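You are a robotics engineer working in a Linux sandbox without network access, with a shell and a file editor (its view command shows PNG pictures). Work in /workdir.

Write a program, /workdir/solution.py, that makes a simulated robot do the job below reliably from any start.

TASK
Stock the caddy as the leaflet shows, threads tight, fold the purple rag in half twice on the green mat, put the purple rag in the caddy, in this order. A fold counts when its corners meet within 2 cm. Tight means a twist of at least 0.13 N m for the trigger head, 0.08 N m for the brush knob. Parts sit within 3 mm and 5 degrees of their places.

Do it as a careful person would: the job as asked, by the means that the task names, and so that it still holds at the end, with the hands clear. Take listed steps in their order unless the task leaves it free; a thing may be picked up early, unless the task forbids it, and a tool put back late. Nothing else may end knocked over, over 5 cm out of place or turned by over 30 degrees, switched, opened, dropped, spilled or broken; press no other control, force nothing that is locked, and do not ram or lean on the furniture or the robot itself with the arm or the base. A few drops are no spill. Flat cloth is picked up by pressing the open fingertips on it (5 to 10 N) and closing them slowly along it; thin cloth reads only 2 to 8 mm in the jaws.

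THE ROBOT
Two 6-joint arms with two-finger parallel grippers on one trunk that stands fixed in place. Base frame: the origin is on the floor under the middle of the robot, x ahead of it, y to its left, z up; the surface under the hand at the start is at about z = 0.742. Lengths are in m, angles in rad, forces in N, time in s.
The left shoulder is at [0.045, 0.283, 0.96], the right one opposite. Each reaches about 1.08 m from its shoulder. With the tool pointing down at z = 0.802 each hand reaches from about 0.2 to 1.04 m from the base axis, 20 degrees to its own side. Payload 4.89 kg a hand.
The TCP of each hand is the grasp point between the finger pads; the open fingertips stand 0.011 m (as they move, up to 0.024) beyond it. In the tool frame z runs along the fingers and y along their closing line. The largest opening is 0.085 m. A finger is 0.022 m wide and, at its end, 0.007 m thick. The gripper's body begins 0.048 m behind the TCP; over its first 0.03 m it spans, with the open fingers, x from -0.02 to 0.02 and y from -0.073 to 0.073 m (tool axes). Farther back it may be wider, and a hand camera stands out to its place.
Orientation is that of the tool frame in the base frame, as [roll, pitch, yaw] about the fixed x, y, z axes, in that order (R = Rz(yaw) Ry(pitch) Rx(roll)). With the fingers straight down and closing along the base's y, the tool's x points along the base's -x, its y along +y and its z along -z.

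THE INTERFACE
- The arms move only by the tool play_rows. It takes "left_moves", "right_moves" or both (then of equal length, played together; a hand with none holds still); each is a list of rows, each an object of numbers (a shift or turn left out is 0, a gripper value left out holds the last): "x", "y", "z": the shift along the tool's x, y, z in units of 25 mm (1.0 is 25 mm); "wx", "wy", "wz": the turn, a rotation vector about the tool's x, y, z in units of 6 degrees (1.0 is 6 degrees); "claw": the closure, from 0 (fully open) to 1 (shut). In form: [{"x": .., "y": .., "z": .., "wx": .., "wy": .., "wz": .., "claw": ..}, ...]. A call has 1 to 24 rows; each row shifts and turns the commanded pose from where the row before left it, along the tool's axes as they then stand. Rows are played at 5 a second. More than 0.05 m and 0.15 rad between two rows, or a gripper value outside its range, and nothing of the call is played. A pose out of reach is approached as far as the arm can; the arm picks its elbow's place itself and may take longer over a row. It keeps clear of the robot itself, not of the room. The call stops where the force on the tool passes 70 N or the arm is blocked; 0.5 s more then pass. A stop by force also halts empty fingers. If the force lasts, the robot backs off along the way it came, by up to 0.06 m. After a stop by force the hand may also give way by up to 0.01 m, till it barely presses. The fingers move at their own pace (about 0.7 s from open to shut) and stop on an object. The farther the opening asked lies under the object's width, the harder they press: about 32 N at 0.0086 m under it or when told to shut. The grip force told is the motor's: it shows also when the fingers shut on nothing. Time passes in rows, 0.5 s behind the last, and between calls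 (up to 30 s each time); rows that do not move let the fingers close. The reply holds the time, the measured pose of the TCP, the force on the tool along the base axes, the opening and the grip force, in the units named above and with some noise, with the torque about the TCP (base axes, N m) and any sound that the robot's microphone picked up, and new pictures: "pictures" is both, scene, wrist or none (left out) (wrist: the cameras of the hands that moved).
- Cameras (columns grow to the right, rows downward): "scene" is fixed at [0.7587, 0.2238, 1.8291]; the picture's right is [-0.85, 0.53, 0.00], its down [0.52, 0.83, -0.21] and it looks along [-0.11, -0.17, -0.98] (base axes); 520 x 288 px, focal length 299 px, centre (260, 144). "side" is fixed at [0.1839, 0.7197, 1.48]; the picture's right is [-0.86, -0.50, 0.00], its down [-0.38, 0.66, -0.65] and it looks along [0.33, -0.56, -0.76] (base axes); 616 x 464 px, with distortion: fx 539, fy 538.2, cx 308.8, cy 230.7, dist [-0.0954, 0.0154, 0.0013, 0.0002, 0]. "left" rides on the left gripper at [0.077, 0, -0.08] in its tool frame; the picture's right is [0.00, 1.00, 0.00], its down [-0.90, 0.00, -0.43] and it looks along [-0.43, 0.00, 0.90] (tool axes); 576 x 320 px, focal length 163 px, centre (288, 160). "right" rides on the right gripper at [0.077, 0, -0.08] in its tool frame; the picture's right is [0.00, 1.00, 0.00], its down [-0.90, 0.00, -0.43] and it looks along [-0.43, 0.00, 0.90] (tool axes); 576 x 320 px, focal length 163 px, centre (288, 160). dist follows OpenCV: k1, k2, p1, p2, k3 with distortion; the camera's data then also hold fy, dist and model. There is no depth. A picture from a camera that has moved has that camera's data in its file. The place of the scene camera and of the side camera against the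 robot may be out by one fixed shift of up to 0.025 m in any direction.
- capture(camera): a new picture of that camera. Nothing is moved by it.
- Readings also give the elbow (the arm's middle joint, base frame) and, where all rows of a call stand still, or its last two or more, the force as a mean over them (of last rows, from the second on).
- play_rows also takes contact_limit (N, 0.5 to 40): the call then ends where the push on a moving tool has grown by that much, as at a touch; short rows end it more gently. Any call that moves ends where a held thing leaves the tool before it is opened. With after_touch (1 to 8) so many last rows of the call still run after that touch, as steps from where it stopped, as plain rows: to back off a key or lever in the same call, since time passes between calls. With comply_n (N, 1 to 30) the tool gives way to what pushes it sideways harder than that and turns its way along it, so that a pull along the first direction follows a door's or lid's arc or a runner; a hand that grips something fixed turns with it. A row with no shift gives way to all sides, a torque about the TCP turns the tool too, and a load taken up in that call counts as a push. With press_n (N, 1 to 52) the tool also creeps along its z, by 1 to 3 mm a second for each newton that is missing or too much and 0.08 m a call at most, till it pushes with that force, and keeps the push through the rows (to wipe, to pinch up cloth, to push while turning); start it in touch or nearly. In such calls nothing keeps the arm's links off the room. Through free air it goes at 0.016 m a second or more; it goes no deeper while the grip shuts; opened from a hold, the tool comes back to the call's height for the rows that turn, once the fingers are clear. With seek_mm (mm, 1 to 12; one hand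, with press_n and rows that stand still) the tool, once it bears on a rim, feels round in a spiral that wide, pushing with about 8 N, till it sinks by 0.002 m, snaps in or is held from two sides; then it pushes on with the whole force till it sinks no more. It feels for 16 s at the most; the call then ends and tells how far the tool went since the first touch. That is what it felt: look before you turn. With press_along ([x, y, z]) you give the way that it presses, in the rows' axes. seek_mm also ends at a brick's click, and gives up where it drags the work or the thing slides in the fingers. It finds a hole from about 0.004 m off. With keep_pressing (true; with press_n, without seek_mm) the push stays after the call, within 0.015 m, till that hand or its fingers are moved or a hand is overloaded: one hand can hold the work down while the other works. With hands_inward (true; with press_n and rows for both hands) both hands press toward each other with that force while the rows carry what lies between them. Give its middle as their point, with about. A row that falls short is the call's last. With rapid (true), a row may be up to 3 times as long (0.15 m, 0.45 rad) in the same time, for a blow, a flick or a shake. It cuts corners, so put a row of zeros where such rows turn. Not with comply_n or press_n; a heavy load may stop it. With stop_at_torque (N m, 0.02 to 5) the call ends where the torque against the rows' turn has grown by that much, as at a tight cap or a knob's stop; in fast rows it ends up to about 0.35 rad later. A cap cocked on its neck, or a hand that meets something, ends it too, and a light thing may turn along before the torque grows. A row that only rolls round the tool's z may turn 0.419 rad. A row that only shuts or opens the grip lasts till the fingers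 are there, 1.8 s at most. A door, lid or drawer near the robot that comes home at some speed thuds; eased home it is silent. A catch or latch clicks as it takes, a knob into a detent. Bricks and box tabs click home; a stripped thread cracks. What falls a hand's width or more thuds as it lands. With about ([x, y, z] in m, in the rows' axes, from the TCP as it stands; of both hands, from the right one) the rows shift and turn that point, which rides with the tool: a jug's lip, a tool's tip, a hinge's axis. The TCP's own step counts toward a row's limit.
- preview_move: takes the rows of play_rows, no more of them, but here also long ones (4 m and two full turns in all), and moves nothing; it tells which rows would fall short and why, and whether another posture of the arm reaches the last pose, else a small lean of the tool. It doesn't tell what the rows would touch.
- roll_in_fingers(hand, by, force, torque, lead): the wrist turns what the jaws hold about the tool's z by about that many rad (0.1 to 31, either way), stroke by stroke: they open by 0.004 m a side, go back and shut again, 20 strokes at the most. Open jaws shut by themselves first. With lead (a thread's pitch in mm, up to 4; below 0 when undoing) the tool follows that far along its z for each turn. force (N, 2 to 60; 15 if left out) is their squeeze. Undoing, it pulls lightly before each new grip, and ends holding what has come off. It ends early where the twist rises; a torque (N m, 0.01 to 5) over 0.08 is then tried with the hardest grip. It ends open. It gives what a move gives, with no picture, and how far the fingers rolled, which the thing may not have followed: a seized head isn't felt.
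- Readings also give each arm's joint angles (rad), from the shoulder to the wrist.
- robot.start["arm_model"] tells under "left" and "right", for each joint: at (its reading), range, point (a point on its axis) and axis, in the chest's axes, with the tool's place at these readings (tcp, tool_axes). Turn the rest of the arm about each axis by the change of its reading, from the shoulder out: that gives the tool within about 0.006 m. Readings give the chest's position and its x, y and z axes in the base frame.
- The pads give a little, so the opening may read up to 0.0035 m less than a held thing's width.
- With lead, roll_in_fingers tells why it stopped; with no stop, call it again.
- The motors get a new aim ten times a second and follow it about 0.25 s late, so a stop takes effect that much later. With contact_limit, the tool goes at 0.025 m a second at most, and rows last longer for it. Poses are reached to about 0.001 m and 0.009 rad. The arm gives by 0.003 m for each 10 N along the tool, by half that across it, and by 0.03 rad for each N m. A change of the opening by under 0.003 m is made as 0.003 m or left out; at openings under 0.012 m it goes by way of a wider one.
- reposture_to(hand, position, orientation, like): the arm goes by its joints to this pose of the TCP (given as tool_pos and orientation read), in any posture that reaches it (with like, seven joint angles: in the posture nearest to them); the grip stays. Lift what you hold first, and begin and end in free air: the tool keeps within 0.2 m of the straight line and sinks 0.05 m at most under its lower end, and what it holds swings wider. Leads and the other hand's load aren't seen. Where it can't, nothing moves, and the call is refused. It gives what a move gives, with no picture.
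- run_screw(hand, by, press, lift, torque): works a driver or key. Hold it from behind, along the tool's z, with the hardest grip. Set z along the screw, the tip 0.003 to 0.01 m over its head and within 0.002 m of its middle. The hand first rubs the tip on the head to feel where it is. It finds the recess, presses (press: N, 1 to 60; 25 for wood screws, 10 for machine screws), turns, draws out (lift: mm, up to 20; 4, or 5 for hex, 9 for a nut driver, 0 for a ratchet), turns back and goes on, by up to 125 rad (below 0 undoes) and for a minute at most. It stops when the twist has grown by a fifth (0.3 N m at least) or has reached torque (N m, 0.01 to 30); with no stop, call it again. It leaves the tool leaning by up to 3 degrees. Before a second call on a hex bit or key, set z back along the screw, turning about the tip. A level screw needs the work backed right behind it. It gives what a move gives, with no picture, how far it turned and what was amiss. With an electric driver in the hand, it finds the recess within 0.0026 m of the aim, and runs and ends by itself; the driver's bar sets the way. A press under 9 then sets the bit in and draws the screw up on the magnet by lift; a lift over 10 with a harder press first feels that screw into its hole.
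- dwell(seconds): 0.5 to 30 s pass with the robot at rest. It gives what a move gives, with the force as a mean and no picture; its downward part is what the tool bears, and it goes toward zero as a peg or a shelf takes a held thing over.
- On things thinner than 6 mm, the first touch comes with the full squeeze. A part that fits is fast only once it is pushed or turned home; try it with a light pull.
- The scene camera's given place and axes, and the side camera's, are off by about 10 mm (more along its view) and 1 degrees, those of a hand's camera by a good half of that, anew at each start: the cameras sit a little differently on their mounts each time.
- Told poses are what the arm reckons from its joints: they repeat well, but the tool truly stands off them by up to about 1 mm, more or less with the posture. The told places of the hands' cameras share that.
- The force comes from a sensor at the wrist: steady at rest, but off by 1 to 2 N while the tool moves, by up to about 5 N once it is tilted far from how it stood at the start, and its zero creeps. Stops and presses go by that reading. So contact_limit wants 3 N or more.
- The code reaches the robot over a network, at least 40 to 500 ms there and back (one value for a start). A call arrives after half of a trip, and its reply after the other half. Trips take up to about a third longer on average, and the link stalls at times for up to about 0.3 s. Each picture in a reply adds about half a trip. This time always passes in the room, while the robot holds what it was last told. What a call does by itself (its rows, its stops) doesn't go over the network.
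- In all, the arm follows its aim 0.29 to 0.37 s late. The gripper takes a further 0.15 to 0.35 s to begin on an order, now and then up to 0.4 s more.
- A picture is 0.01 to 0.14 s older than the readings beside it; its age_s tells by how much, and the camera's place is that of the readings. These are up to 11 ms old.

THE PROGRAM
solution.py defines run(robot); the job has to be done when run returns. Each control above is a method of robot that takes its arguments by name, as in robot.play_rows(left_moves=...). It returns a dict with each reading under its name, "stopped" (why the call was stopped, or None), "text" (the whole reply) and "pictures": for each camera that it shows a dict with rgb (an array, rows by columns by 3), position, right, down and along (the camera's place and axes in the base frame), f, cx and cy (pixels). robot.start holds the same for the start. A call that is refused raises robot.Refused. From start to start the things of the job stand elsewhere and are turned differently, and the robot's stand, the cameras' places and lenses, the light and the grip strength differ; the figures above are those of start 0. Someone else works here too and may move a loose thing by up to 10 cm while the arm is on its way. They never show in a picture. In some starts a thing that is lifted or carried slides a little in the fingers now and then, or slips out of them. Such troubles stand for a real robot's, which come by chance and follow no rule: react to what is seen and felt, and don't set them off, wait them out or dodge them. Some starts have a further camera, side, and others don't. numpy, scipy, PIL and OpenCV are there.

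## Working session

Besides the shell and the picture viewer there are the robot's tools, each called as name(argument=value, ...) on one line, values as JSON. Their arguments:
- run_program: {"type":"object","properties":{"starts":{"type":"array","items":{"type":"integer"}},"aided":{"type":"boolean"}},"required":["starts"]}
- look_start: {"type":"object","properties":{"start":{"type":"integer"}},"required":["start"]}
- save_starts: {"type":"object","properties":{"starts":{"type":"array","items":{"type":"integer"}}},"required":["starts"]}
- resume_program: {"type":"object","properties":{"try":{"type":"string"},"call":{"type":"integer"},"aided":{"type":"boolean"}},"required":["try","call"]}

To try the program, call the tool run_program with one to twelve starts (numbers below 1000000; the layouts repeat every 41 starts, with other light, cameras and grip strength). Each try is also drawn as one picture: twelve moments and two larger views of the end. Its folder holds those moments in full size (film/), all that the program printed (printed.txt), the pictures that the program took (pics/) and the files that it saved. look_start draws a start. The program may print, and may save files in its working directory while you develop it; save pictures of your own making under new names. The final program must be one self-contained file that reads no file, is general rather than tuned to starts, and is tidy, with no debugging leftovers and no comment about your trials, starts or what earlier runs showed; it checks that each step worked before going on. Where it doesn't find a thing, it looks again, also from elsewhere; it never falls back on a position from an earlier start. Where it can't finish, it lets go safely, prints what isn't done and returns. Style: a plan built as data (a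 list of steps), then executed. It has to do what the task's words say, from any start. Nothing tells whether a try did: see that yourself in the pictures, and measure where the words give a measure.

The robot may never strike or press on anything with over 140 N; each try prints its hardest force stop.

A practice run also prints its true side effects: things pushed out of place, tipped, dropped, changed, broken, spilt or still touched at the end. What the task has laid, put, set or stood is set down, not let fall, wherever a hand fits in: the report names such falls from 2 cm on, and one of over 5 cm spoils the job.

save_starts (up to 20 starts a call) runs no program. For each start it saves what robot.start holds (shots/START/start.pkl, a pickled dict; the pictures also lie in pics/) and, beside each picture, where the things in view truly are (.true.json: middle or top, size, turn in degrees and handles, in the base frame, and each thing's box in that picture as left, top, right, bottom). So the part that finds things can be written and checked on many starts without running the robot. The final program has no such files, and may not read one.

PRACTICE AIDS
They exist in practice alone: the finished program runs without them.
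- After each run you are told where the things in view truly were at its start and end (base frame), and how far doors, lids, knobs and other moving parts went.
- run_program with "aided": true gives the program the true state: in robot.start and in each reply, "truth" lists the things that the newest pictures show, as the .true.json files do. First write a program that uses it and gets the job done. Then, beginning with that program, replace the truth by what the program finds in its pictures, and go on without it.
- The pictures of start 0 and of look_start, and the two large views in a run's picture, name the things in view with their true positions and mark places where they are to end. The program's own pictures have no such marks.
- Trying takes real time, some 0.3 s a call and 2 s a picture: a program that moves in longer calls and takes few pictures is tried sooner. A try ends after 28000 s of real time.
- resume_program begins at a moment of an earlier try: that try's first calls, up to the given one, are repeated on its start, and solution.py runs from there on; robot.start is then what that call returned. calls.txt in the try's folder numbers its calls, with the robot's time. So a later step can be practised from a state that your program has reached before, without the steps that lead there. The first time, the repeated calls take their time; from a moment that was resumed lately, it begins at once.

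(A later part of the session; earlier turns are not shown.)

run_program(starts=[328,331,333,337,340,341,346,347,348,353,355,358], aided=true)

```text
start 328: the program ran to its end; ended at 878 s after 307 calls; force stops 0; side effects: ck bottle on the floor; ck brush on the floor; ck knob on the floor; ck roll on the floor; ck cover on the floor; picture: runs/031_start328/film.png
truly, at the start (base frame, m): square bottle middle [0.778, -0.383, 0.806], turned 91.0 degrees; dip tube middle [0.5, 0.45, 0.814], turned -90.0 degrees; seat brush middle [0.528, -0.175, 0.765], turned 142.0 degrees; roller handle middle [0.628, 0.392, 0.818], turned 167.0 degrees; lint roll middle [0.482, -0.044, 0.78], turned 25.0 degrees; roll cover middle [0.648, -0.262, 0.78], turned -99.0 degrees; trigger head middle [0.778, 0.413, 0.775], turned 27.0 degrees; brush knob middle [0.545, -0.349, 0.755], turned 1.0 degrees; purple rag middle [0.649, -0.018, 0.761], its own corners [[0.621, -0.012, 0.744], [0.586, -0.099, 0.78], [0.615, -0.125, 0.744], [0.764, 0.009, 0.744]], 37% lying open; green mat top [0.6, 0.04, 0.742], turned 90.0 degrees; caddy top [0.522, 0.233, 0.747], turned 83.0 degrees; caddy middle [0.564, 0.228, 0.766], turned -97.0 degrees; torch middle [0.824, -0.5, 0.883], turned -90.0 degrees; red plug middle [0.634, -0.471, 0.747], turned 90.0 degrees; red plug middle [0.634, -0.517, 0.747], turned 90.0 degrees
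truly, at the end (base frame, m): square bottle middle [0.035, -0.727, 0.025], turned 78.0 degrees; dip tube middle [0.5, 0.45, 0.814], turned -90.0 degrees; seat brush middle [0.334, -0.503, 0.023], turned 142.0 degrees; roller handle middle [0.628, 0.392, 0.818], turned 167.0 degrees; lint roll middle [0.411, -0.562, 0.019], turned 53.0 degrees; roll cover middle [0.319, -0.591, 0.023], turned -9.0 degrees; trigger head middle [0.778, 0.413, 0.775], turned 27.0 degrees; brush knob middle [0.397, -0.744, 0.014], turned 175.0 degrees; purple rag middle [0.519, 0.226, 0.764], its own corners [[0.44, 0.282, 0.752], [0.472, 0.282, 0.749], [0.45, 0.284, 0.749], [0.453, 0.296, 0.75]], 23% lying open; green mat top [0.6, 0.04, 0.742], turned 90.0 degrees; caddy top [0.522, 0.233, 0.747], turned 83.0 degrees; vent cap middle [0.475, 0.605, 0.753], turned -90.0 degrees; blue lead middle [0.519, -0.586, 0.743]; red lead middle [0.519, -0.494, 0.743]; foam filter middle [0.505, 0.695, 0.751], turned -90.0 degrees; yellow lead middle [0.519, -0.678, 0.743]
the job is done

start 331: the program ran to its end; ended at 1132 s after 573 calls; force stops 0; side effects: ck bottle on the floor; ck brush on the floor; ck knob on the floor; picture: runs/031_start331/film.png
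truly, at the start (base frame, m): square bottle middle [0.507, -0.337, 0.806], turned -158.0 degrees; dip tube middle [0.5, 0.4, 0.814], turned -90.0 degrees; seat brush middle [0.54, -0.206, 0.765], turned -76.0 degrees; roller handle middle [0.789, 0.399, 0.818], turned 35.0 degrees; lint roll middle [0.571, -0.467, 0.78], turned 121.0 degrees; roll cover middle [0.77, -0.209, 0.78], turned -109.0 degrees; trigger head middle [0.734, 0.195, 0.775], turned -10.0 degrees; brush knob middle [0.429, -0.392, 0.755], turned 47.0 degrees; purple rag middle [0.649, -0.068, 0.761], its own corners [[0.621, -0.062, 0.744], [0.586, -0.149, 0.78], [0.615, -0.175, 0.744], [0.764, -0.041, 0.744]], 37% lying open; green mat top [0.6, -0.01, 0.742], turned 90.0 degrees; caddy top [0.567, 0.17, 0.747], turned 176.0 degrees; caddy middle [0.57, 0.212, 0.766], turned -4.0 degrees; torch middle [0.824, -0.55, 0.883], turned -90.0 degrees; red plug middle [0.634, -0.521, 0.747], turned 90.0 degrees; radio middle [0.824, -0.64, 0.89], turned -90.0 degrees; red plug middle [0.634, -0.567, 0.747], turned 90.0 degrees
truly, at the end (base frame, m): square bottle middle [0.537, -0.823, 0.025], turned -89.0 degrees; dip tube middle [0.5, 0.4, 0.814], turned -90.0 degrees; seat brush middle [0.332, 0.502, 0.023], turned -75.0 degrees; roller handle middle [0.789, 0.399, 0.818], turned 35.0 degrees; lint roll middle [0.571, -0.467, 0.78], turned 121.0 degrees; roll cover middle [0.841, -0.255, 0.763], turned -124.0 degrees; trigger head middle [0.734, 0.195, 0.775], turned -10.0 degrees; brush knob middle [0.358, 0.5, 0.048], turned 78.0 degrees; purple rag middle [0.647, -0.065, 0.752], its own corners [[0.62, -0.062, 0.744], [0.567, -0.134, 0.755], [0.6, -0.168, 0.744], [0.776, -0.031, 0.744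]], 39% lying open; green mat top [0.6, -0.01, 0.742], turned 90.0 degrees; caddy top [0.567, 0.17, 0.747], turned 176.0 degrees; vent cap middle [0.475, 0.555, 0.753], turned -90.0 degrees; motor cover middle [0.505, 0.735, 0.794], turned -90.0 degrees; foam filter middle [0.505, 0.645, 0.751], turned -90.0 degrees; red lead middle [0.519, -0.544, 0.743]; blue lead middle [0.519, -0.636, 0.743]
spread the rag on the mat: the rag is not to be found
spread the rag on the mat: the rag is not to be found
spread the rag on the mat: the rag is not to be found
spread the rag on the mat: the rag is not to be found
spread the rag on the mat: the rag is not to be found
spread the rag on the mat: the rag is not to be found
the job is done

start 333: the program ran to its end; ended at 963 s after 298 calls; force stops 1, the hardest at 70 N; side effects: ck bottle on the floor; ck brush on the floor; ck roll on the floor; ck cover on the floor; ck rag is still touched; picture: runs/031_start333/film.png
truly, at the start (base frame, m): square bottle middle [0.822, -0.472, 0.806], turned 113.0 degrees; dip tube middle [0.65, 0.3, 0.814], turned -90.0 degrees; seat brush middle [0.788, -0.351, 0.765], turned 158.0 degrees; roller handle middle [0.847, 0.196, 0.818], turned -89.0 degrees; lint roll middle [0.704, -0.449, 0.78], turned 83.0 degrees; roll cover middle [0.679, -0.285, 0.78], turned 37.0 degrees; trigger head middle [0.737, 0.3, 0.783], turned 0.0 degrees; brush knob middle [0.617, -0.113, 0.755], turned 151.0 degrees; purple rag middle [0.799, -0.168, 0.761], its own corners [[0.771, -0.161, 0.744], [0.737, -0.248, 0.78], [0.766, -0.275, 0.744], [0.914, -0.141, 0.744]], 37% lying open; green mat top [0.75, -0.11, 0.742], turned 90.0 degrees; caddy top [0.646, 0.044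, 0.747], turned 90.0 degrees; caddy middle [0.688, 0.044, 0.766], turned -90.0 degrees; red lead middle [0.669, -0.644, 0.743]; red plug middle [0.784, -0.621, 0.747], turned 90.0 degrees
truly, at the end (base frame, m): square bottle middle [0.336, -0.075, 0.025], turned -82.0 degrees; dip tube middle [0.65, 0.3, 0.814], turned -90.0 degrees; seat brush middle [0.475, -0.547, 0.02], turned -62.0 degrees; roller handle middle [0.847, 0.196, 0.818], turned -89.0 degrees; lint roll middle [0.4, -0.504, 0.038], turned 110.0 degrees; roll cover middle [0.259, -0.469, 0.023], turned 11.0 degrees; trigger head middle [0.737, 0.3, 0.783], turned 0.0 degrees; brush knob middle [0.633, -0.115, 0.755], turned 152.0 degrees; purple rag middle [0.628, -0.434, 0.755], its own corners [[0.582, -0.438, 0.77], [0.781, -0.363, 0.761], [0.559, -0.428, 0.744], [0.541, -0.482, 0.745]], 28% lying open; green mat top [0.75, -0.11, 0.742], turned 90.0 degrees; caddy top [0.646, 0.044, 0.747], turned 90.0 degrees; red lead middle [0.669, -0.644, 0.743]; red plug middle [0.784, -0.621, 0.747], turned 90.0 degrees; red plug middle [0.784, -0.667, 0.747], turned 90.0 degrees; blue lead middle [0.669, -0.736, 0.743]; blue plug middle [0.784, -0.713, 0.747], turned 90.0 degrees
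spread the rag on the mat: the rag doesn't lie flat
spread the rag on the mat: the rag doesn't lie flat
spread the rag on the mat: the rag doesn't lie flat
spread the rag on the mat: the rag doesn't lie flat
oves, **options)["stopped"]
              ~~~~~~~~~^^^^^^^^^^^^^^^^^^^^^^^^^^^^^^^^^
  File "solution.py", line 2485, in logged
    if time.time()-D.t0>CAP or D.calls>2500: raise RuntimeError('dev cap')
                                             ^^^^^^^^^^^^^^^^^^^^^^^^^^^^^
RuntimeError: dev cap

start 337: the program ran to its end; ended at 857 s after 296 calls; force stops 0; side effects: ck bottle on the floor; ck brush on the floor; ck knob on the floor; ck roll on the floor; ck cover on the floor; picture: runs/031_start337/film.png
truly, at the start (base frame, m): square bottle middle [0.633, -0.297, 0.806], turned 172.0 degrees; dip tube middle [0.65, 0.4, 0.814], turned -90.0 degrees; seat brush middle [0.652, -0.402, 0.765], turned -174.0 degrees; roller handle middle [0.711, 0.379, 0.826], turned -97.0 degrees; lint roll middle [0.869, -0.193, 0.78], turned -129.0 degrees; roll cover middle [0.716, -0.182, 0.78], turned -91.0 degrees; trigger head middle [0.915, 0.354, 0.775], turned -93.0 degrees; brush knob middle [0.83, -0.341, 0.755], turned 11.0 degrees; purple rag middle [0.773, -0.035, 0.76], its own corners [[0.745, -0.017, 0.744], [0.699, -0.1, 0.776], [0.722, -0.143, 0.744], [0.894, -0.044, 0.744]], 37% lying open; green mat top [0.75, -0.01, 0.742], turned 90.0 degrees; caddy top [0.693, 0.235, 0.747], turned 90.0 degrees; caddy middle [0.735, 0.235, 0.766], turned -90.0 degrees; vent cap middle [0.625, 0.555, 0.753], turned -90.0 degrees; tank lid middle [0.735, 0.53, 0.756], turned -90.0 degrees; red lead middle [0.669, -0.544, 0.743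]; red plug middle [0.784, -0.521, 0.747], turned 90.0 degrees
truly, at the end (base frame, m): square bottle middle [0.255, 0.112, 0.025], turned -77.0 degrees; dip tube middle [0.65, 0.4, 0.814], turned -90.0 degrees; seat brush middle [0.403, -0.51, 0.023], turned -171.0 degrees; roller handle middle [0.711, 0.379, 0.826], turned -97.0 degrees; lint roll middle [0.38, -0.276, 0.019], turned -174.0 degrees; roll cover middle [0.403, 0.498, 0.038], turned -89.0 degrees; trigger head middle [0.915, 0.354, 0.775], turned -93.0 degrees; brush knob middle [0.747, 0.007, 0.013], turned -1.0 degrees; purple rag middle [0.644, -0.062, 0.753], its own corners [[0.568, 0.003, 0.744], [0.568, -0.005, 0.764], [0.575, 0.002, 0.755], [0.582, 0.006, 0.75]], 26% lying open; green mat top [0.75, -0.01, 0.742], turned 90.0 degrees; caddy top [0.693, 0.235, 0.747], turned 90.0 degrees; caddy middle [0.735, 0.235, 0.766], turned -90.0 degrees
fold the rag the first time: the corners don't meet
spread the rag on the mat: the rag doesn't lie flat
fold the rag the first time: the corners don't meet
oves, **options)["stopped"]
              ~~~~~~~~~^^^^^^^^^^^^^^^^^^^^^^^^^^^^^^^^^
  File "solution.py", line 2485, in logged
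    if time.time()-D.t0>CAP or D.calls>2500: raise RuntimeError('dev cap')
                                             ^^^^^^^^^^^^^^^^^^^^^^^^^^^^^
RuntimeError: dev cap

start 340: the program ran to its end; ended at 875 s after 283 calls; force stops 0; side effects: ck bottle on the floor; ck brush on the floor; ck knob on the floor; ck cover on the floor; ck rag is still touched; picture: runs/031_start340/film.png
truly, at the start (base frame, m): square bottle middle [0.625, -0.316, 0.806], turned -144.0 degrees; dip tube middle [0.45, 0.4, 0.814], turned -90.0 degrees; seat brush middle [0.491, -0.304, 0.765], turned -26.0 degrees; roller handle middle [0.597, 0.508, 0.765], turned 176.0 degrees; lint roll middle [0.422, -0.419, 0.78], turned 152.0 degrees; roll cover middle [0.405, -0.341, 0.78], turned 80.0 degrees; trigger head middle [0.744, 0.43, 0.775], turned 118.0 degrees; brush knob middle [0.397, -0.209, 0.755], turned -130.0 degrees; purple rag middle [0.601, -0.098, 0.758], its own corners [[0.572, -0.081, 0.744], [0.509, -0.143, 0.779], [0.545, -0.205, 0.744], [0.756, -0.065, 0.744]], 42% lying open; green mat top [0.55, -0.01, 0.742], turned 90.0 degrees; caddy top [0.546, 0.221, 0.747], turned 105.0 degrees; red plug middle [0.584, -0.521, 0.747], turned 90.0 degrees; torch middle [0.774, -0.55, 0.883], turned -90.0 degrees; caddy middle [0.587, 0.231, 0.766], turned -75.0 degrees; red plug middle [0.584, -0.567, 0.747], turned 90.0 degrees; red lead middle [0.469, -0.544, 0.743]
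truly, at the end (base frame, m): square bottle middle [0.149, 0.265, 0.039], turned -42.0 degrees; dip tube middle [0.45, 0.4, 0.814], turned -90.0 degrees; seat brush middle [0.315, 0.612, 0.018], turned -56.0 degrees; roller handle middle [0.597, 0.508, 0.765], turned 176.0 degrees; lint roll middle [0.422, -0.419, 0.78], turned 152.0 degrees; roll cover middle [0.016, 0.506, 0.023], turned 110.0 degrees; trigger head middle [0.744, 0.43, 0.775], turned 118.0 degrees; brush knob middle [0.277, 0.501, 0.013], turned -127.0 degrees; purple rag middle [0.573, -0.151, 0.744], its own corners [[0.422, -0.286, 0.744], [0.433, -0.007, 0.744], [0.7, -0.016, 0.743], [0.716, -0.288, 0.75]], 99% lying open; green mat top [0.55, -0.01, 0.742], turned 90.0 degrees; caddy top [0.546, 0.221, 0.747], turned 105.0 degrees; chair kit leaflet middle [0.894, -0.009, 0.873], turned -93.0 degrees; red plug middle [0.584, -0.521, 0.747], turned 90.0 degrees; caddy middle [0.587, 0.231, 0.766], turned -75.0 degrees; torch middle [0.774, -0.55, 0.883], turned -90.0 degrees; red plug middle [0.584, -0.567, 0.747], turned 90.0 degrees
spread the rag on the mat: the rag doesn't lie flat
oves, **options)["stopped"]
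              ~~~~~~~~~^^^^^^^^^^^^^^^^^^^^^^^^^^^^^^^^^
  File "solution.py", line 2485, in logged
    if time.time()-D.t0>CAP or D.calls>2500: raise RuntimeError('dev cap')
                                             ^^^^^^^^^^^^^^^^^^^^^^^^^^^^^
RuntimeError: dev cap

start 341: the program ran to its end; ended at 854 s after 300 calls; force stops 0; side effects: ck bottle on the floor; ck brush on the floor; ck knob on the floor; ck roll on the floor; ck cover on the floor; ck rag is still touched; picture: runs/031_start341/film.png
truly, at the start (base frame, m): square bottle middle [0.653, -0.154, 0.806], turned 74.0 degrees; dip tube middle [0.45, 0.45, 0.814], turned -90.0 degrees; seat brush middle [0.542, -0.276, 0.765], turned 25.0 degrees; roller handle middle [0.637, 0.2, 0.818], turned -11.0 degrees; lint roll middle [0.405, -0.098, 0.78], turned -6.0 degrees; roll cover middle [0.679, -0.339, 0.78], turned -125.0 degrees; trigger head middle [0.648, 0.312, 0.775], turned -67.0 degrees; brush knob middle [0.615, -0.275, 0.755], turned 101.0 degrees; purple rag middle [0.599, -0.018, 0.761], its own corners [[0.571, -0.012, 0.744], [0.536, -0.099, 0.78], [0.565, -0.125, 0.744], [0.714, 0.009, 0.744]], 37% lying open; green mat top [0.55, 0.04, 0.742], turned 90.0 degrees; caddy top [0.477, 0.291, 0.747], turned 6.0 degrees; chair kit leaflet middle [0.9, 0.171, 0.873], turned -97.0 degrees; caddy middle [0.481, 0.249, 0.766], turned -174.0 degrees; waste tank middle [0.66, 0.58, 0.79], turned -90.0 degrees; tank lid middle [0.535, 0.58, 0.756], turned -90.0 degrees; brush nozzle middle [0.645, 0.665, 0.791], turned 0.0 degrees
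truly, at the end (base frame, m): square bottle middle [0.481, 0.287, 0.025], turned -162.0 degrees; dip tube middle [0.45, 0.45, 0.814], turned -90.0 degrees; seat brush middle [0.86, -0.891, 0.018], turned 157.0 degrees; roller handle middle [0.599, 0.283, 0.762], turned 157.0 degrees; lint roll middle [0.262, 0.441, 0.019], turned -16.0 degrees; roll cover middle [0.282, -0.501, 0.038], turned -115.0 degrees; trigger head middle [0.628, 0.352, 0.759], turned -148.0 degrees; brush knob middle [0.238, -0.866, 0.014], turned 130.0 degrees; purple rag middle [0.509, -0.149, 0.747], its own corners [[0.443, -0.011, 0.744], [0.451, -0.268, 0.747], [0.436, -0.266, 0.765], [0.446, -0.013, 0.759]], 48% lying open; green mat top [0.55, 0.04, 0.742], turned 90.0 degrees; caddy top [0.476, 0.291, 0.747], turned 6.0 degrees; red lead middle [0.469, -0.494, 0.743]; red plug middle [0.584, -0.471, 0.747], turned 90.0 degrees; red plug middle [0.584, -0.517, 0.747], turned 90.0 degrees; vent cap middle [0.425, 0.605, 0.753], turned -90.0 degrees; blue plug middle [0.584, -0.563, 0.747], turned 90.0 degrees
spread the rag on the mat: the rag doesn't lie flat
oves, **options)["stopped"]
              ~~~~~~~~~^^^^^^^^^^^^^^^^^^^^^^^^^^^^^^^^^
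  File "solution.py", line 2485, in logged
    if time.time()-D.t0>CAP or D.calls>2500: raise RuntimeError('dev cap')
                                             ^^^^^^^^^^^^^^^^^^^^^^^^^^^^^
RuntimeError: dev cap

start 346: the program ran to its end; ended at 831 s after 307 calls; force stops 0; side effects: ck bottle on the floor; ck brush on the floor; ck roll on the floor; ck cover on the floor; picture: runs/031_start346/film.png
truly, at the start (base frame, m): square bottle middle [0.437, 0.043, 0.806], turned 91.0 degrees; dip tube middle [0.45, 0.45, 0.814], turned -90.0 degrees; seat brush middle [0.654, -0.283, 0.765], turned 85.0 degrees; roller handle middle [0.805, 0.21, 0.795], turned -54.0 degrees; lint roll middle [0.408, -0.257, 0.78], turned 75.0 degrees; roll cover middle [0.618, -0.21, 0.78], turned -117.0 degrees; trigger head middle [0.515, 0.467, 0.783], turned -178.0 degrees; brush knob middle [0.537, -0.287, 0.755], turned -29.0 degrees; purple rag middle [0.599, -0.018, 0.761], its own corners [[0.571, -0.012, 0.744], [0.536, -0.099, 0.78], [0.565, -0.125, 0.744], [0.714, 0.009, 0.744]], 37% lying open; green mat top [0.55, 0.04, 0.742], turned 90.0 degrees; caddy top [0.559, 0.277, 0.747], turned -66.0 degrees; caddy middle [0.521, 0.26, 0.766], turned 114.0 degrees; waste tank middle [0.66, 0.58, 0.79], turned -90.0 degrees; tank lid middle [0.535, 0.58, 0.756], turned -90.0 degrees; torch middle [0.774, -0.5, 0.883], turned -90.0 degrees; vent cap middle [0.425, 0.605, 0.753], turned -90.0 degrees
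truly, at the end (base frame, m): square bottle middle [0.522, -0.828, 0.025], turned 102.0 degrees; dip tube middle [0.45, 0.45, 0.814], turned -90.0 degrees; seat brush middle [0.346, -0.686, 0.018], turned 77.0 degrees; roller handle middle [0.805, 0.21, 0.795], turned -54.0 degrees; lint roll middle [0.28, -0.495, 0.038], turned 102.0 degrees; roll cover middle [0.373, -0.616, 0.023], turned 98.0 degrees; trigger head middle [0.515, 0.467, 0.783], turned -178.0 degrees; brush knob middle [0.594, -0.31, 0.756], turned -65.0 degrees; purple rag middle [0.558, 0.296, 0.763], its own corners [[0.634, 0.276, 0.751], [0.658, 0.274, 0.756], [0.661, 0.265, 0.755], [0.636, 0.27, 0.755]], 24% lying open; green mat top [0.55, 0.04, 0.742], turned 90.0 degrees; caddy top [0.559, 0.277, 0.747], turned -66.0 degrees; vent cap middle [0.425, 0.605, 0.753], turned -90.0 degrees; blue lead middle [0.469, -0.586, 0.743]; red lead middle [0.469, -0.494, 0.743]; foam filter middle [0.455, 0.695, 0.751], turned -90.0 degrees; tank lid middle [0.535, 0.58, 0.756], turned -90.0 degrees
the job is done

start 347: the program ran to its end; ended at 912 s after 346 calls; force stops 0; side effects: ck bottle on the floor; ck head on the floor; ck brush on the floor; ck knob on the floor; ck roll on the floor; ck cover on the floor; picture: runs/031_start347/film.png
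truly, at the start (base frame, m): square bottle middle [0.703, -0.357, 0.806], turned -12.0 degrees; dip tube middle [0.65, 0.4, 0.814], turned -90.0 degrees; seat brush middle [0.816, -0.355, 0.765], turned 85.0 degrees; roller handle middle [0.868, 0.263, 0.818], turned -178.0 degrees; lint roll middle [0.661, -0.135, 0.78], turned 178.0 degrees; roll cover middle [0.74, -0.243, 0.78], turned -16.0 degrees; trigger head middle [0.89, 0.07, 0.775], turned 5.0 degrees; brush knob middle [0.634, -0.021, 0.755], turned -13.0 degrees; purple rag middle [0.799, -0.068, 0.761], its own corners [[0.771, -0.061, 0.744], [0.737, -0.148, 0.78], [0.766, -0.175, 0.744], [0.914, -0.041, 0.744]], 37% lying open; green mat top [0.75, -0.01, 0.742], turned 90.0 degrees; caddy top [0.724, 0.254, 0.747], turned -4.0 degrees; caddy middle [0.721, 0.212, 0.766], turned 176.0 degrees; red lead middle [0.669, -0.544, 0.743]; red plug middle [0.784, -0.521, 0.747], turned 90.0 degrees; red plug middle [0.784, -0.567, 0.747], turned 90.0 degrees; vent cap middle [0.625, 0.555, 0.753], turned -90.0 degrees
truly, at the end (base frame, m): square bottle middle [0.125, -0.726, 0.025], turned 128.0 degrees; dip tube middle [0.65, 0.4, 0.814], turned -90.0 degrees; seat brush middle [0.266, -0.472, 0.018], turned -151.0 degrees; roller handle middle [0.868, 0.263, 0.818], turned -178.0 degrees; lint roll middle [0.399, 0.501, 0.038], turned 175.0 degrees; roll cover middle [0.412, -1.192, 0.023], turned 176.0 degrees; trigger head middle [0.509, 0.58, 0.015], turned -90.0 degrees; brush knob middle [0.707, 0.25, 0.014], turned 133.0 degrees; purple rag middle [0.77, -0.159, 0.75], its own corners [[0.593, -0.115, 0.744], [0.77, -0.327, 0.744], [0.826, -0.242, 0.754], [0.828, -0.002, 0.776]], 62%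 lying open; green mat top [0.75, -0.01, 0.742], turned 90.0 degrees; caddy top [0.724, 0.254, 0.747], turned -4.0 degrees; caddy middle [0.721, 0.212, 0.766], turned 176.0 degrees; chair kit leaflet middle [1.081, 0.09, 0.873], turned -92.0 degrees; red plug middle [0.784, -0.521, 0.747], turned 90.0 degrees; red plug middle [0.784, -0.567, 0.747], turned 90.0 degrees; red lead middle [0.669, -0.544, 0.743]
spread the rag on the mat: the rag doesn't lie flat
spread the rag on the mat: the rag doesn't lie flat
oves, **options)["stopped"]
              ~~~~~~~~~^^^^^^^^^^^^^^^^^^^^^^^^^^^^^^^^^
  File "solution.py", line 2485, in logged
    if time.time()-D.t0>CAP or D.calls>2500: raise RuntimeError('dev cap')
                                             ^^^^^^^^^^^^^^^^^^^^^^^^^^^^^
RuntimeError: dev cap

start 348: the program ran to its end; ended at 910 s after 333 calls; force stops 0; side effects: ck bottle on the floor; ck brush on the floor; ck knob on the floor; ck roll on the floor; ck cover on the floor; picture: runs/031_start348/film.png
truly, at the start (base frame, m): square bottle middle [0.831, -0.186, 0.806], turned -16.0 degrees; dip tube middle [0.55, 0.45, 0.814], turned -90.0 degrees; seat brush middle [0.551, -0.33, 0.765], turned 39.0 degrees; roller handle middle [0.718, 0.521, 0.812], turned 30.0 degrees; lint roll middle [0.538, -0.196, 0.78], turned 28.0 degrees; roll cover middle [0.703, -0.221, 0.78], turned -173.0 degrees; trigger head middle [0.625, 0.516, 0.756], turned -173.0 degrees; brush knob middle [0.501, 0.009, 0.755], turned -32.0 degrees; purple rag middle [0.699, -0.018, 0.761], its own corners [[0.671, -0.012, 0.744], [0.636, -0.099, 0.78], [0.665, -0.125, 0.744], [0.814, 0.009, 0.744]], 37% lying open; green mat top [0.65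, 0.04, 0.742], turned 90.0 degrees; caddy top [0.645, 0.219, 0.747], turned 93.0 degrees; caddy middle [0.687, 0.221, 0.766], turned -87.0 degrees; red plug middle [0.684, -0.471, 0.747], turned 90.0 degrees; tank lid middle [0.634, 0.581, 0.756], turned -94.0 degrees; torch middle [0.874, -0.5, 0.883], turned -90.0 degrees; waste tank middle [0.76, 0.58, 0.79], turned -90.0 degrees
truly, at the end (base frame, m): square bottle middle [-0.172, 0.671, 0.025], turned -176.0 degrees; dip tube middle [0.55, 0.45, 0.814], turned -90.0 degrees; seat brush middle [0.378, 0.495, 0.023], turned 35.0 degrees; roller handle middle [0.718, 0.521, 0.812], turned 30.0 degrees; lint roll middle [0.409, 0.574, 0.019], turned -56.0 degrees; roll cover middle [0.26, 0.641, 0.023], turned -134.0 degrees; trigger head middle [0.625, 0.516, 0.756], turned -173.0 degrees; brush knob middle [0.572, 0.65, 0.013], turned -87.0 degrees; purple rag middle [0.584, -0.108, 0.753], its own corners [[0.519, -0.039, 0.755], [0.52, -0.042, 0.749], [0.511, -0.043, 0.748], [0.505, -0.052, 0.759]], 27% lying open; green mat top [0.65, 0.04, 0.742], turned 90.0 degrees; caddy top [0.645, 0.219, 0.747], turned 93.0 degrees; caddy middle [0.687, 0.221, 0.766], turned -87.0 degrees; red plug middle [0.684, -0.471, 0.747], turned 90.0 degrees; red lead middle [0.569, -0.494, 0.743]; red plug middle [0.684, -0.517, 0.747], turned 90.0 degrees; torch middle [0.874, -0.5, 0.883], turned -90.0 degrees
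spread the rag on the mat: the rag doesn't lie flat
ures"][self.side], self)
                ~~~~~~~~~~~~~~^^^^^^^^^^^^^^^^^^^^^^^^^^^^^
  File "solution.py", line 2485, in logged
    if time.time()-D.t0>CAP or D.calls>2500: raise RuntimeError('dev cap')
                                             ^^^^^^^^^^^^^^^^^^^^^^^^^^^^^
RuntimeError: dev cap

start 353: the program ran to its end; ended at 775 s after 248 calls; force stops 0; side effects: ck bottle on the floor; ck knob on the floor; ck handle on the floor; ck roll on the floor; ck cover is still touched; ck rag is still touched; picture: runs/031_start353/film.png
truly, at the start (base frame, m): square bottle middle [0.787, -0.279, 0.806], turned 59.0 degrees; dip tube middle [0.6, 0.4, 0.814], turned -90.0 degrees; seat brush middle [0.587, -0.287, 0.765], turned -66.0 degrees; roller handle middle [0.954, 0.127, 0.796], turned 161.0 degrees; lint roll middle [0.548, -0.153, 0.78], turned -103.0 degrees; roll cover middle [0.636, -0.149, 0.78], turned -95.0 degrees; trigger head middle [0.673, 0.462, 0.755], turned 114.0 degrees; brush knob middle [0.623, -0.384, 0.755], turned 5.0 degrees; purple rag middle [0.761, -0.089, 0.758], its own corners [[0.727, -0.084, 0.744], [0.708, -0.19, 0.759], [0.748, -0.208, 0.744], [0.86, -0.049, 0.744]], 42% lying open; green mat top [0.7, -0.01, 0.742], turned 90.0 degrees; caddy top [0.706, 0.247, 0.747], turned 13.0 degrees; caddy middle [0.716, 0.206, 0.766], turned -167.0 degrees; red lead middle [0.619, -0.544, 0.743]; red plug middle [0.734, -0.521, 0.747], turned 90.0 degrees; red plug middle [0.734, -0.567, 0.747], turned 90.0 degrees; torch middle [0.924, -0.55, 0.883], turned -90.0 degrees
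truly, at the end (base frame, m): square bottle middle [-0.032, -0.71, 0.025], turned 104.0 degrees; dip tube middle [0.6, 0.4, 0.814], turned -90.0 degrees; seat brush middle [0.587, -0.287, 0.765], turned -67.0 degrees; roller handle middle [0.716, 0.371, 0.02], turned -51.0 degrees; lint roll middle [0.545, 0.632, 0.019], turned -47.0 degrees; roll cover middle [0.163, 0.076, 0.069], turned -173.0 degrees; trigger head middle [0.673, 0.462, 0.755], turned 114.0 degrees; brush knob middle [0.404, -0.438, 0.013], turned 25.0 degrees; purple rag middle [0.737, -0.198, 0.751], its own corners [[0.627, -0.193, 0.748], [0.778, -0.383, 0.784], [0.598, -0.207, 0.745], [0.76, -0.055, 0.768]], 47% lying open; green mat top [0.7, -0.01, 0.742], turned 90.0 degrees; caddy top [0.706, 0.247, 0.747], turned 13.0 degrees; red plug middle [0.734, -0.521, 0.747], turned 90.0 degrees; red plug middle [0.734, -0.567, 0.747], turned 90.0 degrees; red lead middle [0.619, -0.544, 0.743]; blue plug middle [0.734, -0.613, 0.747], turned 90.0 degrees; torch middle [0.924, -0.55, 0.883], turned -90.0 degrees
truly, parts that move: light switch rocker turns from -7 (shut) to 7 (open) degrees: 7 at the start, 7 to 7 on the way, 7 at the end
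spread the rag on the mat: the rag doesn't lie flat
spread the rag on the mat: the rag doesn't lie flat
spread the rag on the mat: the rag doesn't lie flat
oves, **options)["stopped"]
              ~~~~~~~~~^^^^^^^^^^^^^^^^^^^^^^^^^^^^^^^^^
  File "solution.py", line 2485, in logged
    if time.time()-D.t0>CAP or D.calls>2500: raise RuntimeError('dev cap')
                                             ^^^^^^^^^^^^^^^^^^^^^^^^^^^^^
RuntimeError: dev cap

start 355: the program ran to its end; ended at 874 s after 331 calls; force stops 0; side effects: ck bottle on the floor; ck brush on the floor; ck knob on the floor; ck roll on the floor; ck cover on the floor; picture: runs/031_start355/film.png
truly, at the start (base frame, m): square bottle middle [0.781, -0.318, 0.806], turned 151.0 degrees; dip tube middle [0.55, 0.4, 0.814], turned -90.0 degrees; seat brush middle [0.735, -0.399, 0.765], turned 94.0 degrees; roller handle middle [0.815, 0.232, 0.818], turned 16.0 degrees; lint roll middle [0.518, -0.047, 0.78], turned 4.0 degrees; roll cover middle [0.772, -0.196, 0.78], turned 163.0 degrees; trigger head middle [0.882, 0.324, 0.756], turned -18.0 degrees; brush knob middle [0.669, -0.441, 0.755], turned -174.0 degrees; purple rag middle [0.699, -0.068, 0.761], its own corners [[0.671, -0.062, 0.744], [0.636, -0.149, 0.78], [0.665, -0.175, 0.744], [0.814, -0.041, 0.744]], 37% lying open; green mat top [0.65, -0.01, 0.742], turned 90.0 degrees; caddy top [0.584, 0.233, 0.747], turned -5.0 degrees; caddy middle [0.58, 0.191, 0.766], turned 175.0 degrees; waste tank middle [0.76, 0.53, 0.79], turned -90.0 degrees; tank lid middle [0.635, 0.53, 0.756], turned -90.0 degrees; brush nozzle middle [0.745, 0.615, 0.791], turned 0.0 degrees; vent cap middle [0.525, 0.555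, 0.753], turned -90.0 degrees
truly, at the end (base frame, m): square bottle middle [0.352, -0.154, 0.025], turned 165.0 degrees; dip tube middle [0.55, 0.401, 0.814], turned -90.0 degrees; seat brush middle [0.221, -0.319, 0.018], turned 50.0 degrees; roller handle middle [0.815, 0.232, 0.818], turned 16.0 degrees; lint roll middle [0.458, -0.506, 0.019], turned -134.0 degrees; roll cover middle [0.376, -0.498, 0.038], turned 167.0 degrees; trigger head middle [0.882, 0.324, 0.756], turned -18.0 degrees; brush knob middle [0.378, -0.5, 0.013], turned 168.0 degrees; purple rag middle [0.587, 0.225, 0.766], its own corners [[0.524, 0.285, 0.758], [0.537, 0.29, 0.749], [0.533, 0.298, 0.75], [0.522, 0.295, 0.751]], 23% lying open; green mat top [0.65, -0.01, 0.742], turned 90.0 degrees; caddy top [0.584, 0.233, 0.747], turned -5.0 degrees; vent cap middle [0.525, 0.555, 0.753], turned -90.0 degrees; motor cover middle [0.555, 0.735, 0.794], turned -90.0 degrees; foam filter middle [0.555, 0.645, 0.751], turned -90.0 degrees; red lead middle [0.569, -0.544, 0.743]; blue lead middle [0.569, -0.636, 0.743]
spread the rag on the mat: the rag doesn't lie flat
the job is done

start 358: the program ran to its end; ended at 862 s after 325 calls; force stops 0; side effects: ck bottle on the floor; ck knob on the floor; ck roll on the floor; ck cover on the floor; ck rag is still touched; picture: runs/031_start358/film.png
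truly, at the start (base frame, m): square bottle middle [0.574, -0.131, 0.806], turned -172.0 degrees; dip tube middle [0.5, 0.5, 0.814], turned -90.0 degrees; seat brush middle [0.528, -0.262, 0.765], turned 133.0 degrees; roller handle middle [0.674, 0.521, 0.826], turned 47.0 degrees; lint roll middle [0.526, 0.11, 0.78], turned -124.0 degrees; roll cover middle [0.476, 0.012, 0.78], turned 76.0 degrees; trigger head middle [0.825, 0.536, 0.769], turned -170.0 degrees; brush knob middle [0.66, -0.146, 0.755], turned 169.0 degrees; purple rag middle [0.66, 0.008, 0.757], its own corners [[0.622, 0.022, 0.744], [0.606, -0.079, 0.767], [0.646, -0.117, 0.744], [0.803, 0.089, 0.745]], 46% lying open; green mat top [0.6, 0.09, 0.742], turned 90.0 degrees; caddy top [0.616, 0.354, 0.747], turned 6.0 degrees; caddy middle [0.621, 0.312, 0.766], turned -174.0 degrees; tank lid middle [0.585, 0.63, 0.756], turned -90.0 degrees; vent cap middle [0.475, 0.655, 0.753], turned -90.0 degrees; waste tank middle [0.71, 0.63, 0.79], turned -90.0 degrees; float middle [0.59, 0.715, 0.751], turned -90.0 degrees
truly, at the end (base frame, m): square bottle middle [0.235, 0.307, 0.025], turned 148.0 degrees; dip tube middle [0.5, 0.5, 0.814], turned -90.0 degrees; seat brush middle [0.564, -0.291, 0.76], turned -48.0 degrees; roller handle middle [0.674, 0.521, 0.826], turned 47.0 degrees; lint roll middle [0.306, 0.431, 0.019], turned -19.0 degrees; roll cover middle [0.332, 0.5, 0.038], turned 67.0 degrees; trigger head middle [0.825, 0.536, 0.769], turned -170.0 degrees; brush knob middle [0.33, 0.499, 0.013], turned -179.0 degrees; purple rag middle [0.575, -0.089, 0.772], its own corners [[0.517, 0.023, 0.749], [0.518, -0.117, 0.852], [0.505, -0.128, 0.846], [0.514, 0.024, 0.744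]], 31% lying open; green mat top [0.6, 0.09, 0.742], turned 90.0 degrees; caddy top [0.616, 0.354, 0.747], turned 6.0 degrees; vent cap middle [0.475, 0.655, 0.753], turned -90.0 degrees; red plug middle [0.634, -0.421, 0.747], turned 90.0 degrees; red lead middle [0.519, -0.444, 0.743]; foam filter middle [0.505, 0.745, 0.751], turned -90.0 degrees; red plug middle [0.634, -0.467, 0.747], turned 90.0 degrees
truly, parts that move: light switch rocker turns from -7 (shut) to 7 (open) degrees: 7 at the start, 7 to 7 on the way, 7 at the end
spread the rag on the mat: the rag doesn't lie flat
spread the rag on the mat: the rag doesn't lie flat
ures"][self.side], self)
                ~~~~~~~~~~~~~~^^^^^^^^^^^^^^^^^^^^^^^^^^^^^
  File "solution.py", line 2485, in logged
    if time.time()-D.t0>CAP or D.calls>2500: raise RuntimeError('dev cap')
                                             ^^^^^^^^^^^^^^^^^^^^^^^^^^^^^
RuntimeError: dev cap
```

```bash
cd /workdir; ls; wc -l src/*.py; ls runs | tail -15; cat tools/cg.sh tools/lg.sh
```

```text
__pycache__
bak
build.sh
dev
pics
runs
shots
solution.py
src
start0
tools
view
    32 src/00_head.py
    97 src/10_geometry.py
   268 src/20_arm.py
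   113 src/30_shapes.py
    34 src/35_models.py
   266 src/40_vision.py
   114 src/42_kinds.py
   260 src/45_find.py
   164 src/50_bench.py
   162 src/55_planner.py
   247 src/60_stock.py
   114 src/65_rag.py
   464 src/70_cloth.py
    52 src/90_main.py
  2387 total
030_start312
030_start320
030_start325
031_start328
031_start331
031_start333
031_start337
031_start340
031_start341
031_start346
031_start347
031_start348
031_start353
031_start355
031_start358
#!/bin/bash
# compact cloth log: cg.sh run [n] [skip]
awk '/===== spread/{f=1} f' runs/$1/dev.txt | grep -v "check\|found\| hem \|=====\|slack" | sed 's/  */ /g; s/^ *[0-9]* #[0-9]* //; s/d01,12,23,30,02,13 //; s/area [0-9.]* //; s/, / /g; s/\. / /g; s/\.\]/]/g; s/\[ /[/g; s/lean/ln/g; s/\(pinch [lr]\)[a-z]*/\1/; s/\(dz [-0-9.]*\) .*/\1/; s/\(\.[0-9][0-9]\)[0-9]\{5,\}/\1/; s/ 0.742//; s/true-seen.*//; s/; the commanded.*//' | awk '{v=$1; $1=""; if($0!=last && $0!=last2){ if($2=="rag"||$2=="spread"||$2=="fold"||$2=="stow"||$2=="TROUBLE") printf "\n%s%s",v,$0; else printf " |%s",$0}; last2=last; last=$0} END{print ""}' | sed 's/measures/m/g; s/\[292 276\] [0-9.]*//; s/| m \[[0-9 ]*\] *\(|\|$\)/\1/' | tail -n +$((${3:-0}+2)) | head -${2:-30} | cut -c1-210
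#!/bin/bash
# lg.sh run from-pattern [n]
awk -v p="$2" '$0~p{f=1} f' runs/$1/dev.txt | grep -v "found .* n10" | sed 's/  */ /g; s/ tilt 0\/0//g; s/merit /m/; s/score /s/; s/; the commanded.*//' | cut -c1-${4:-150} | head -${3:-40}
```

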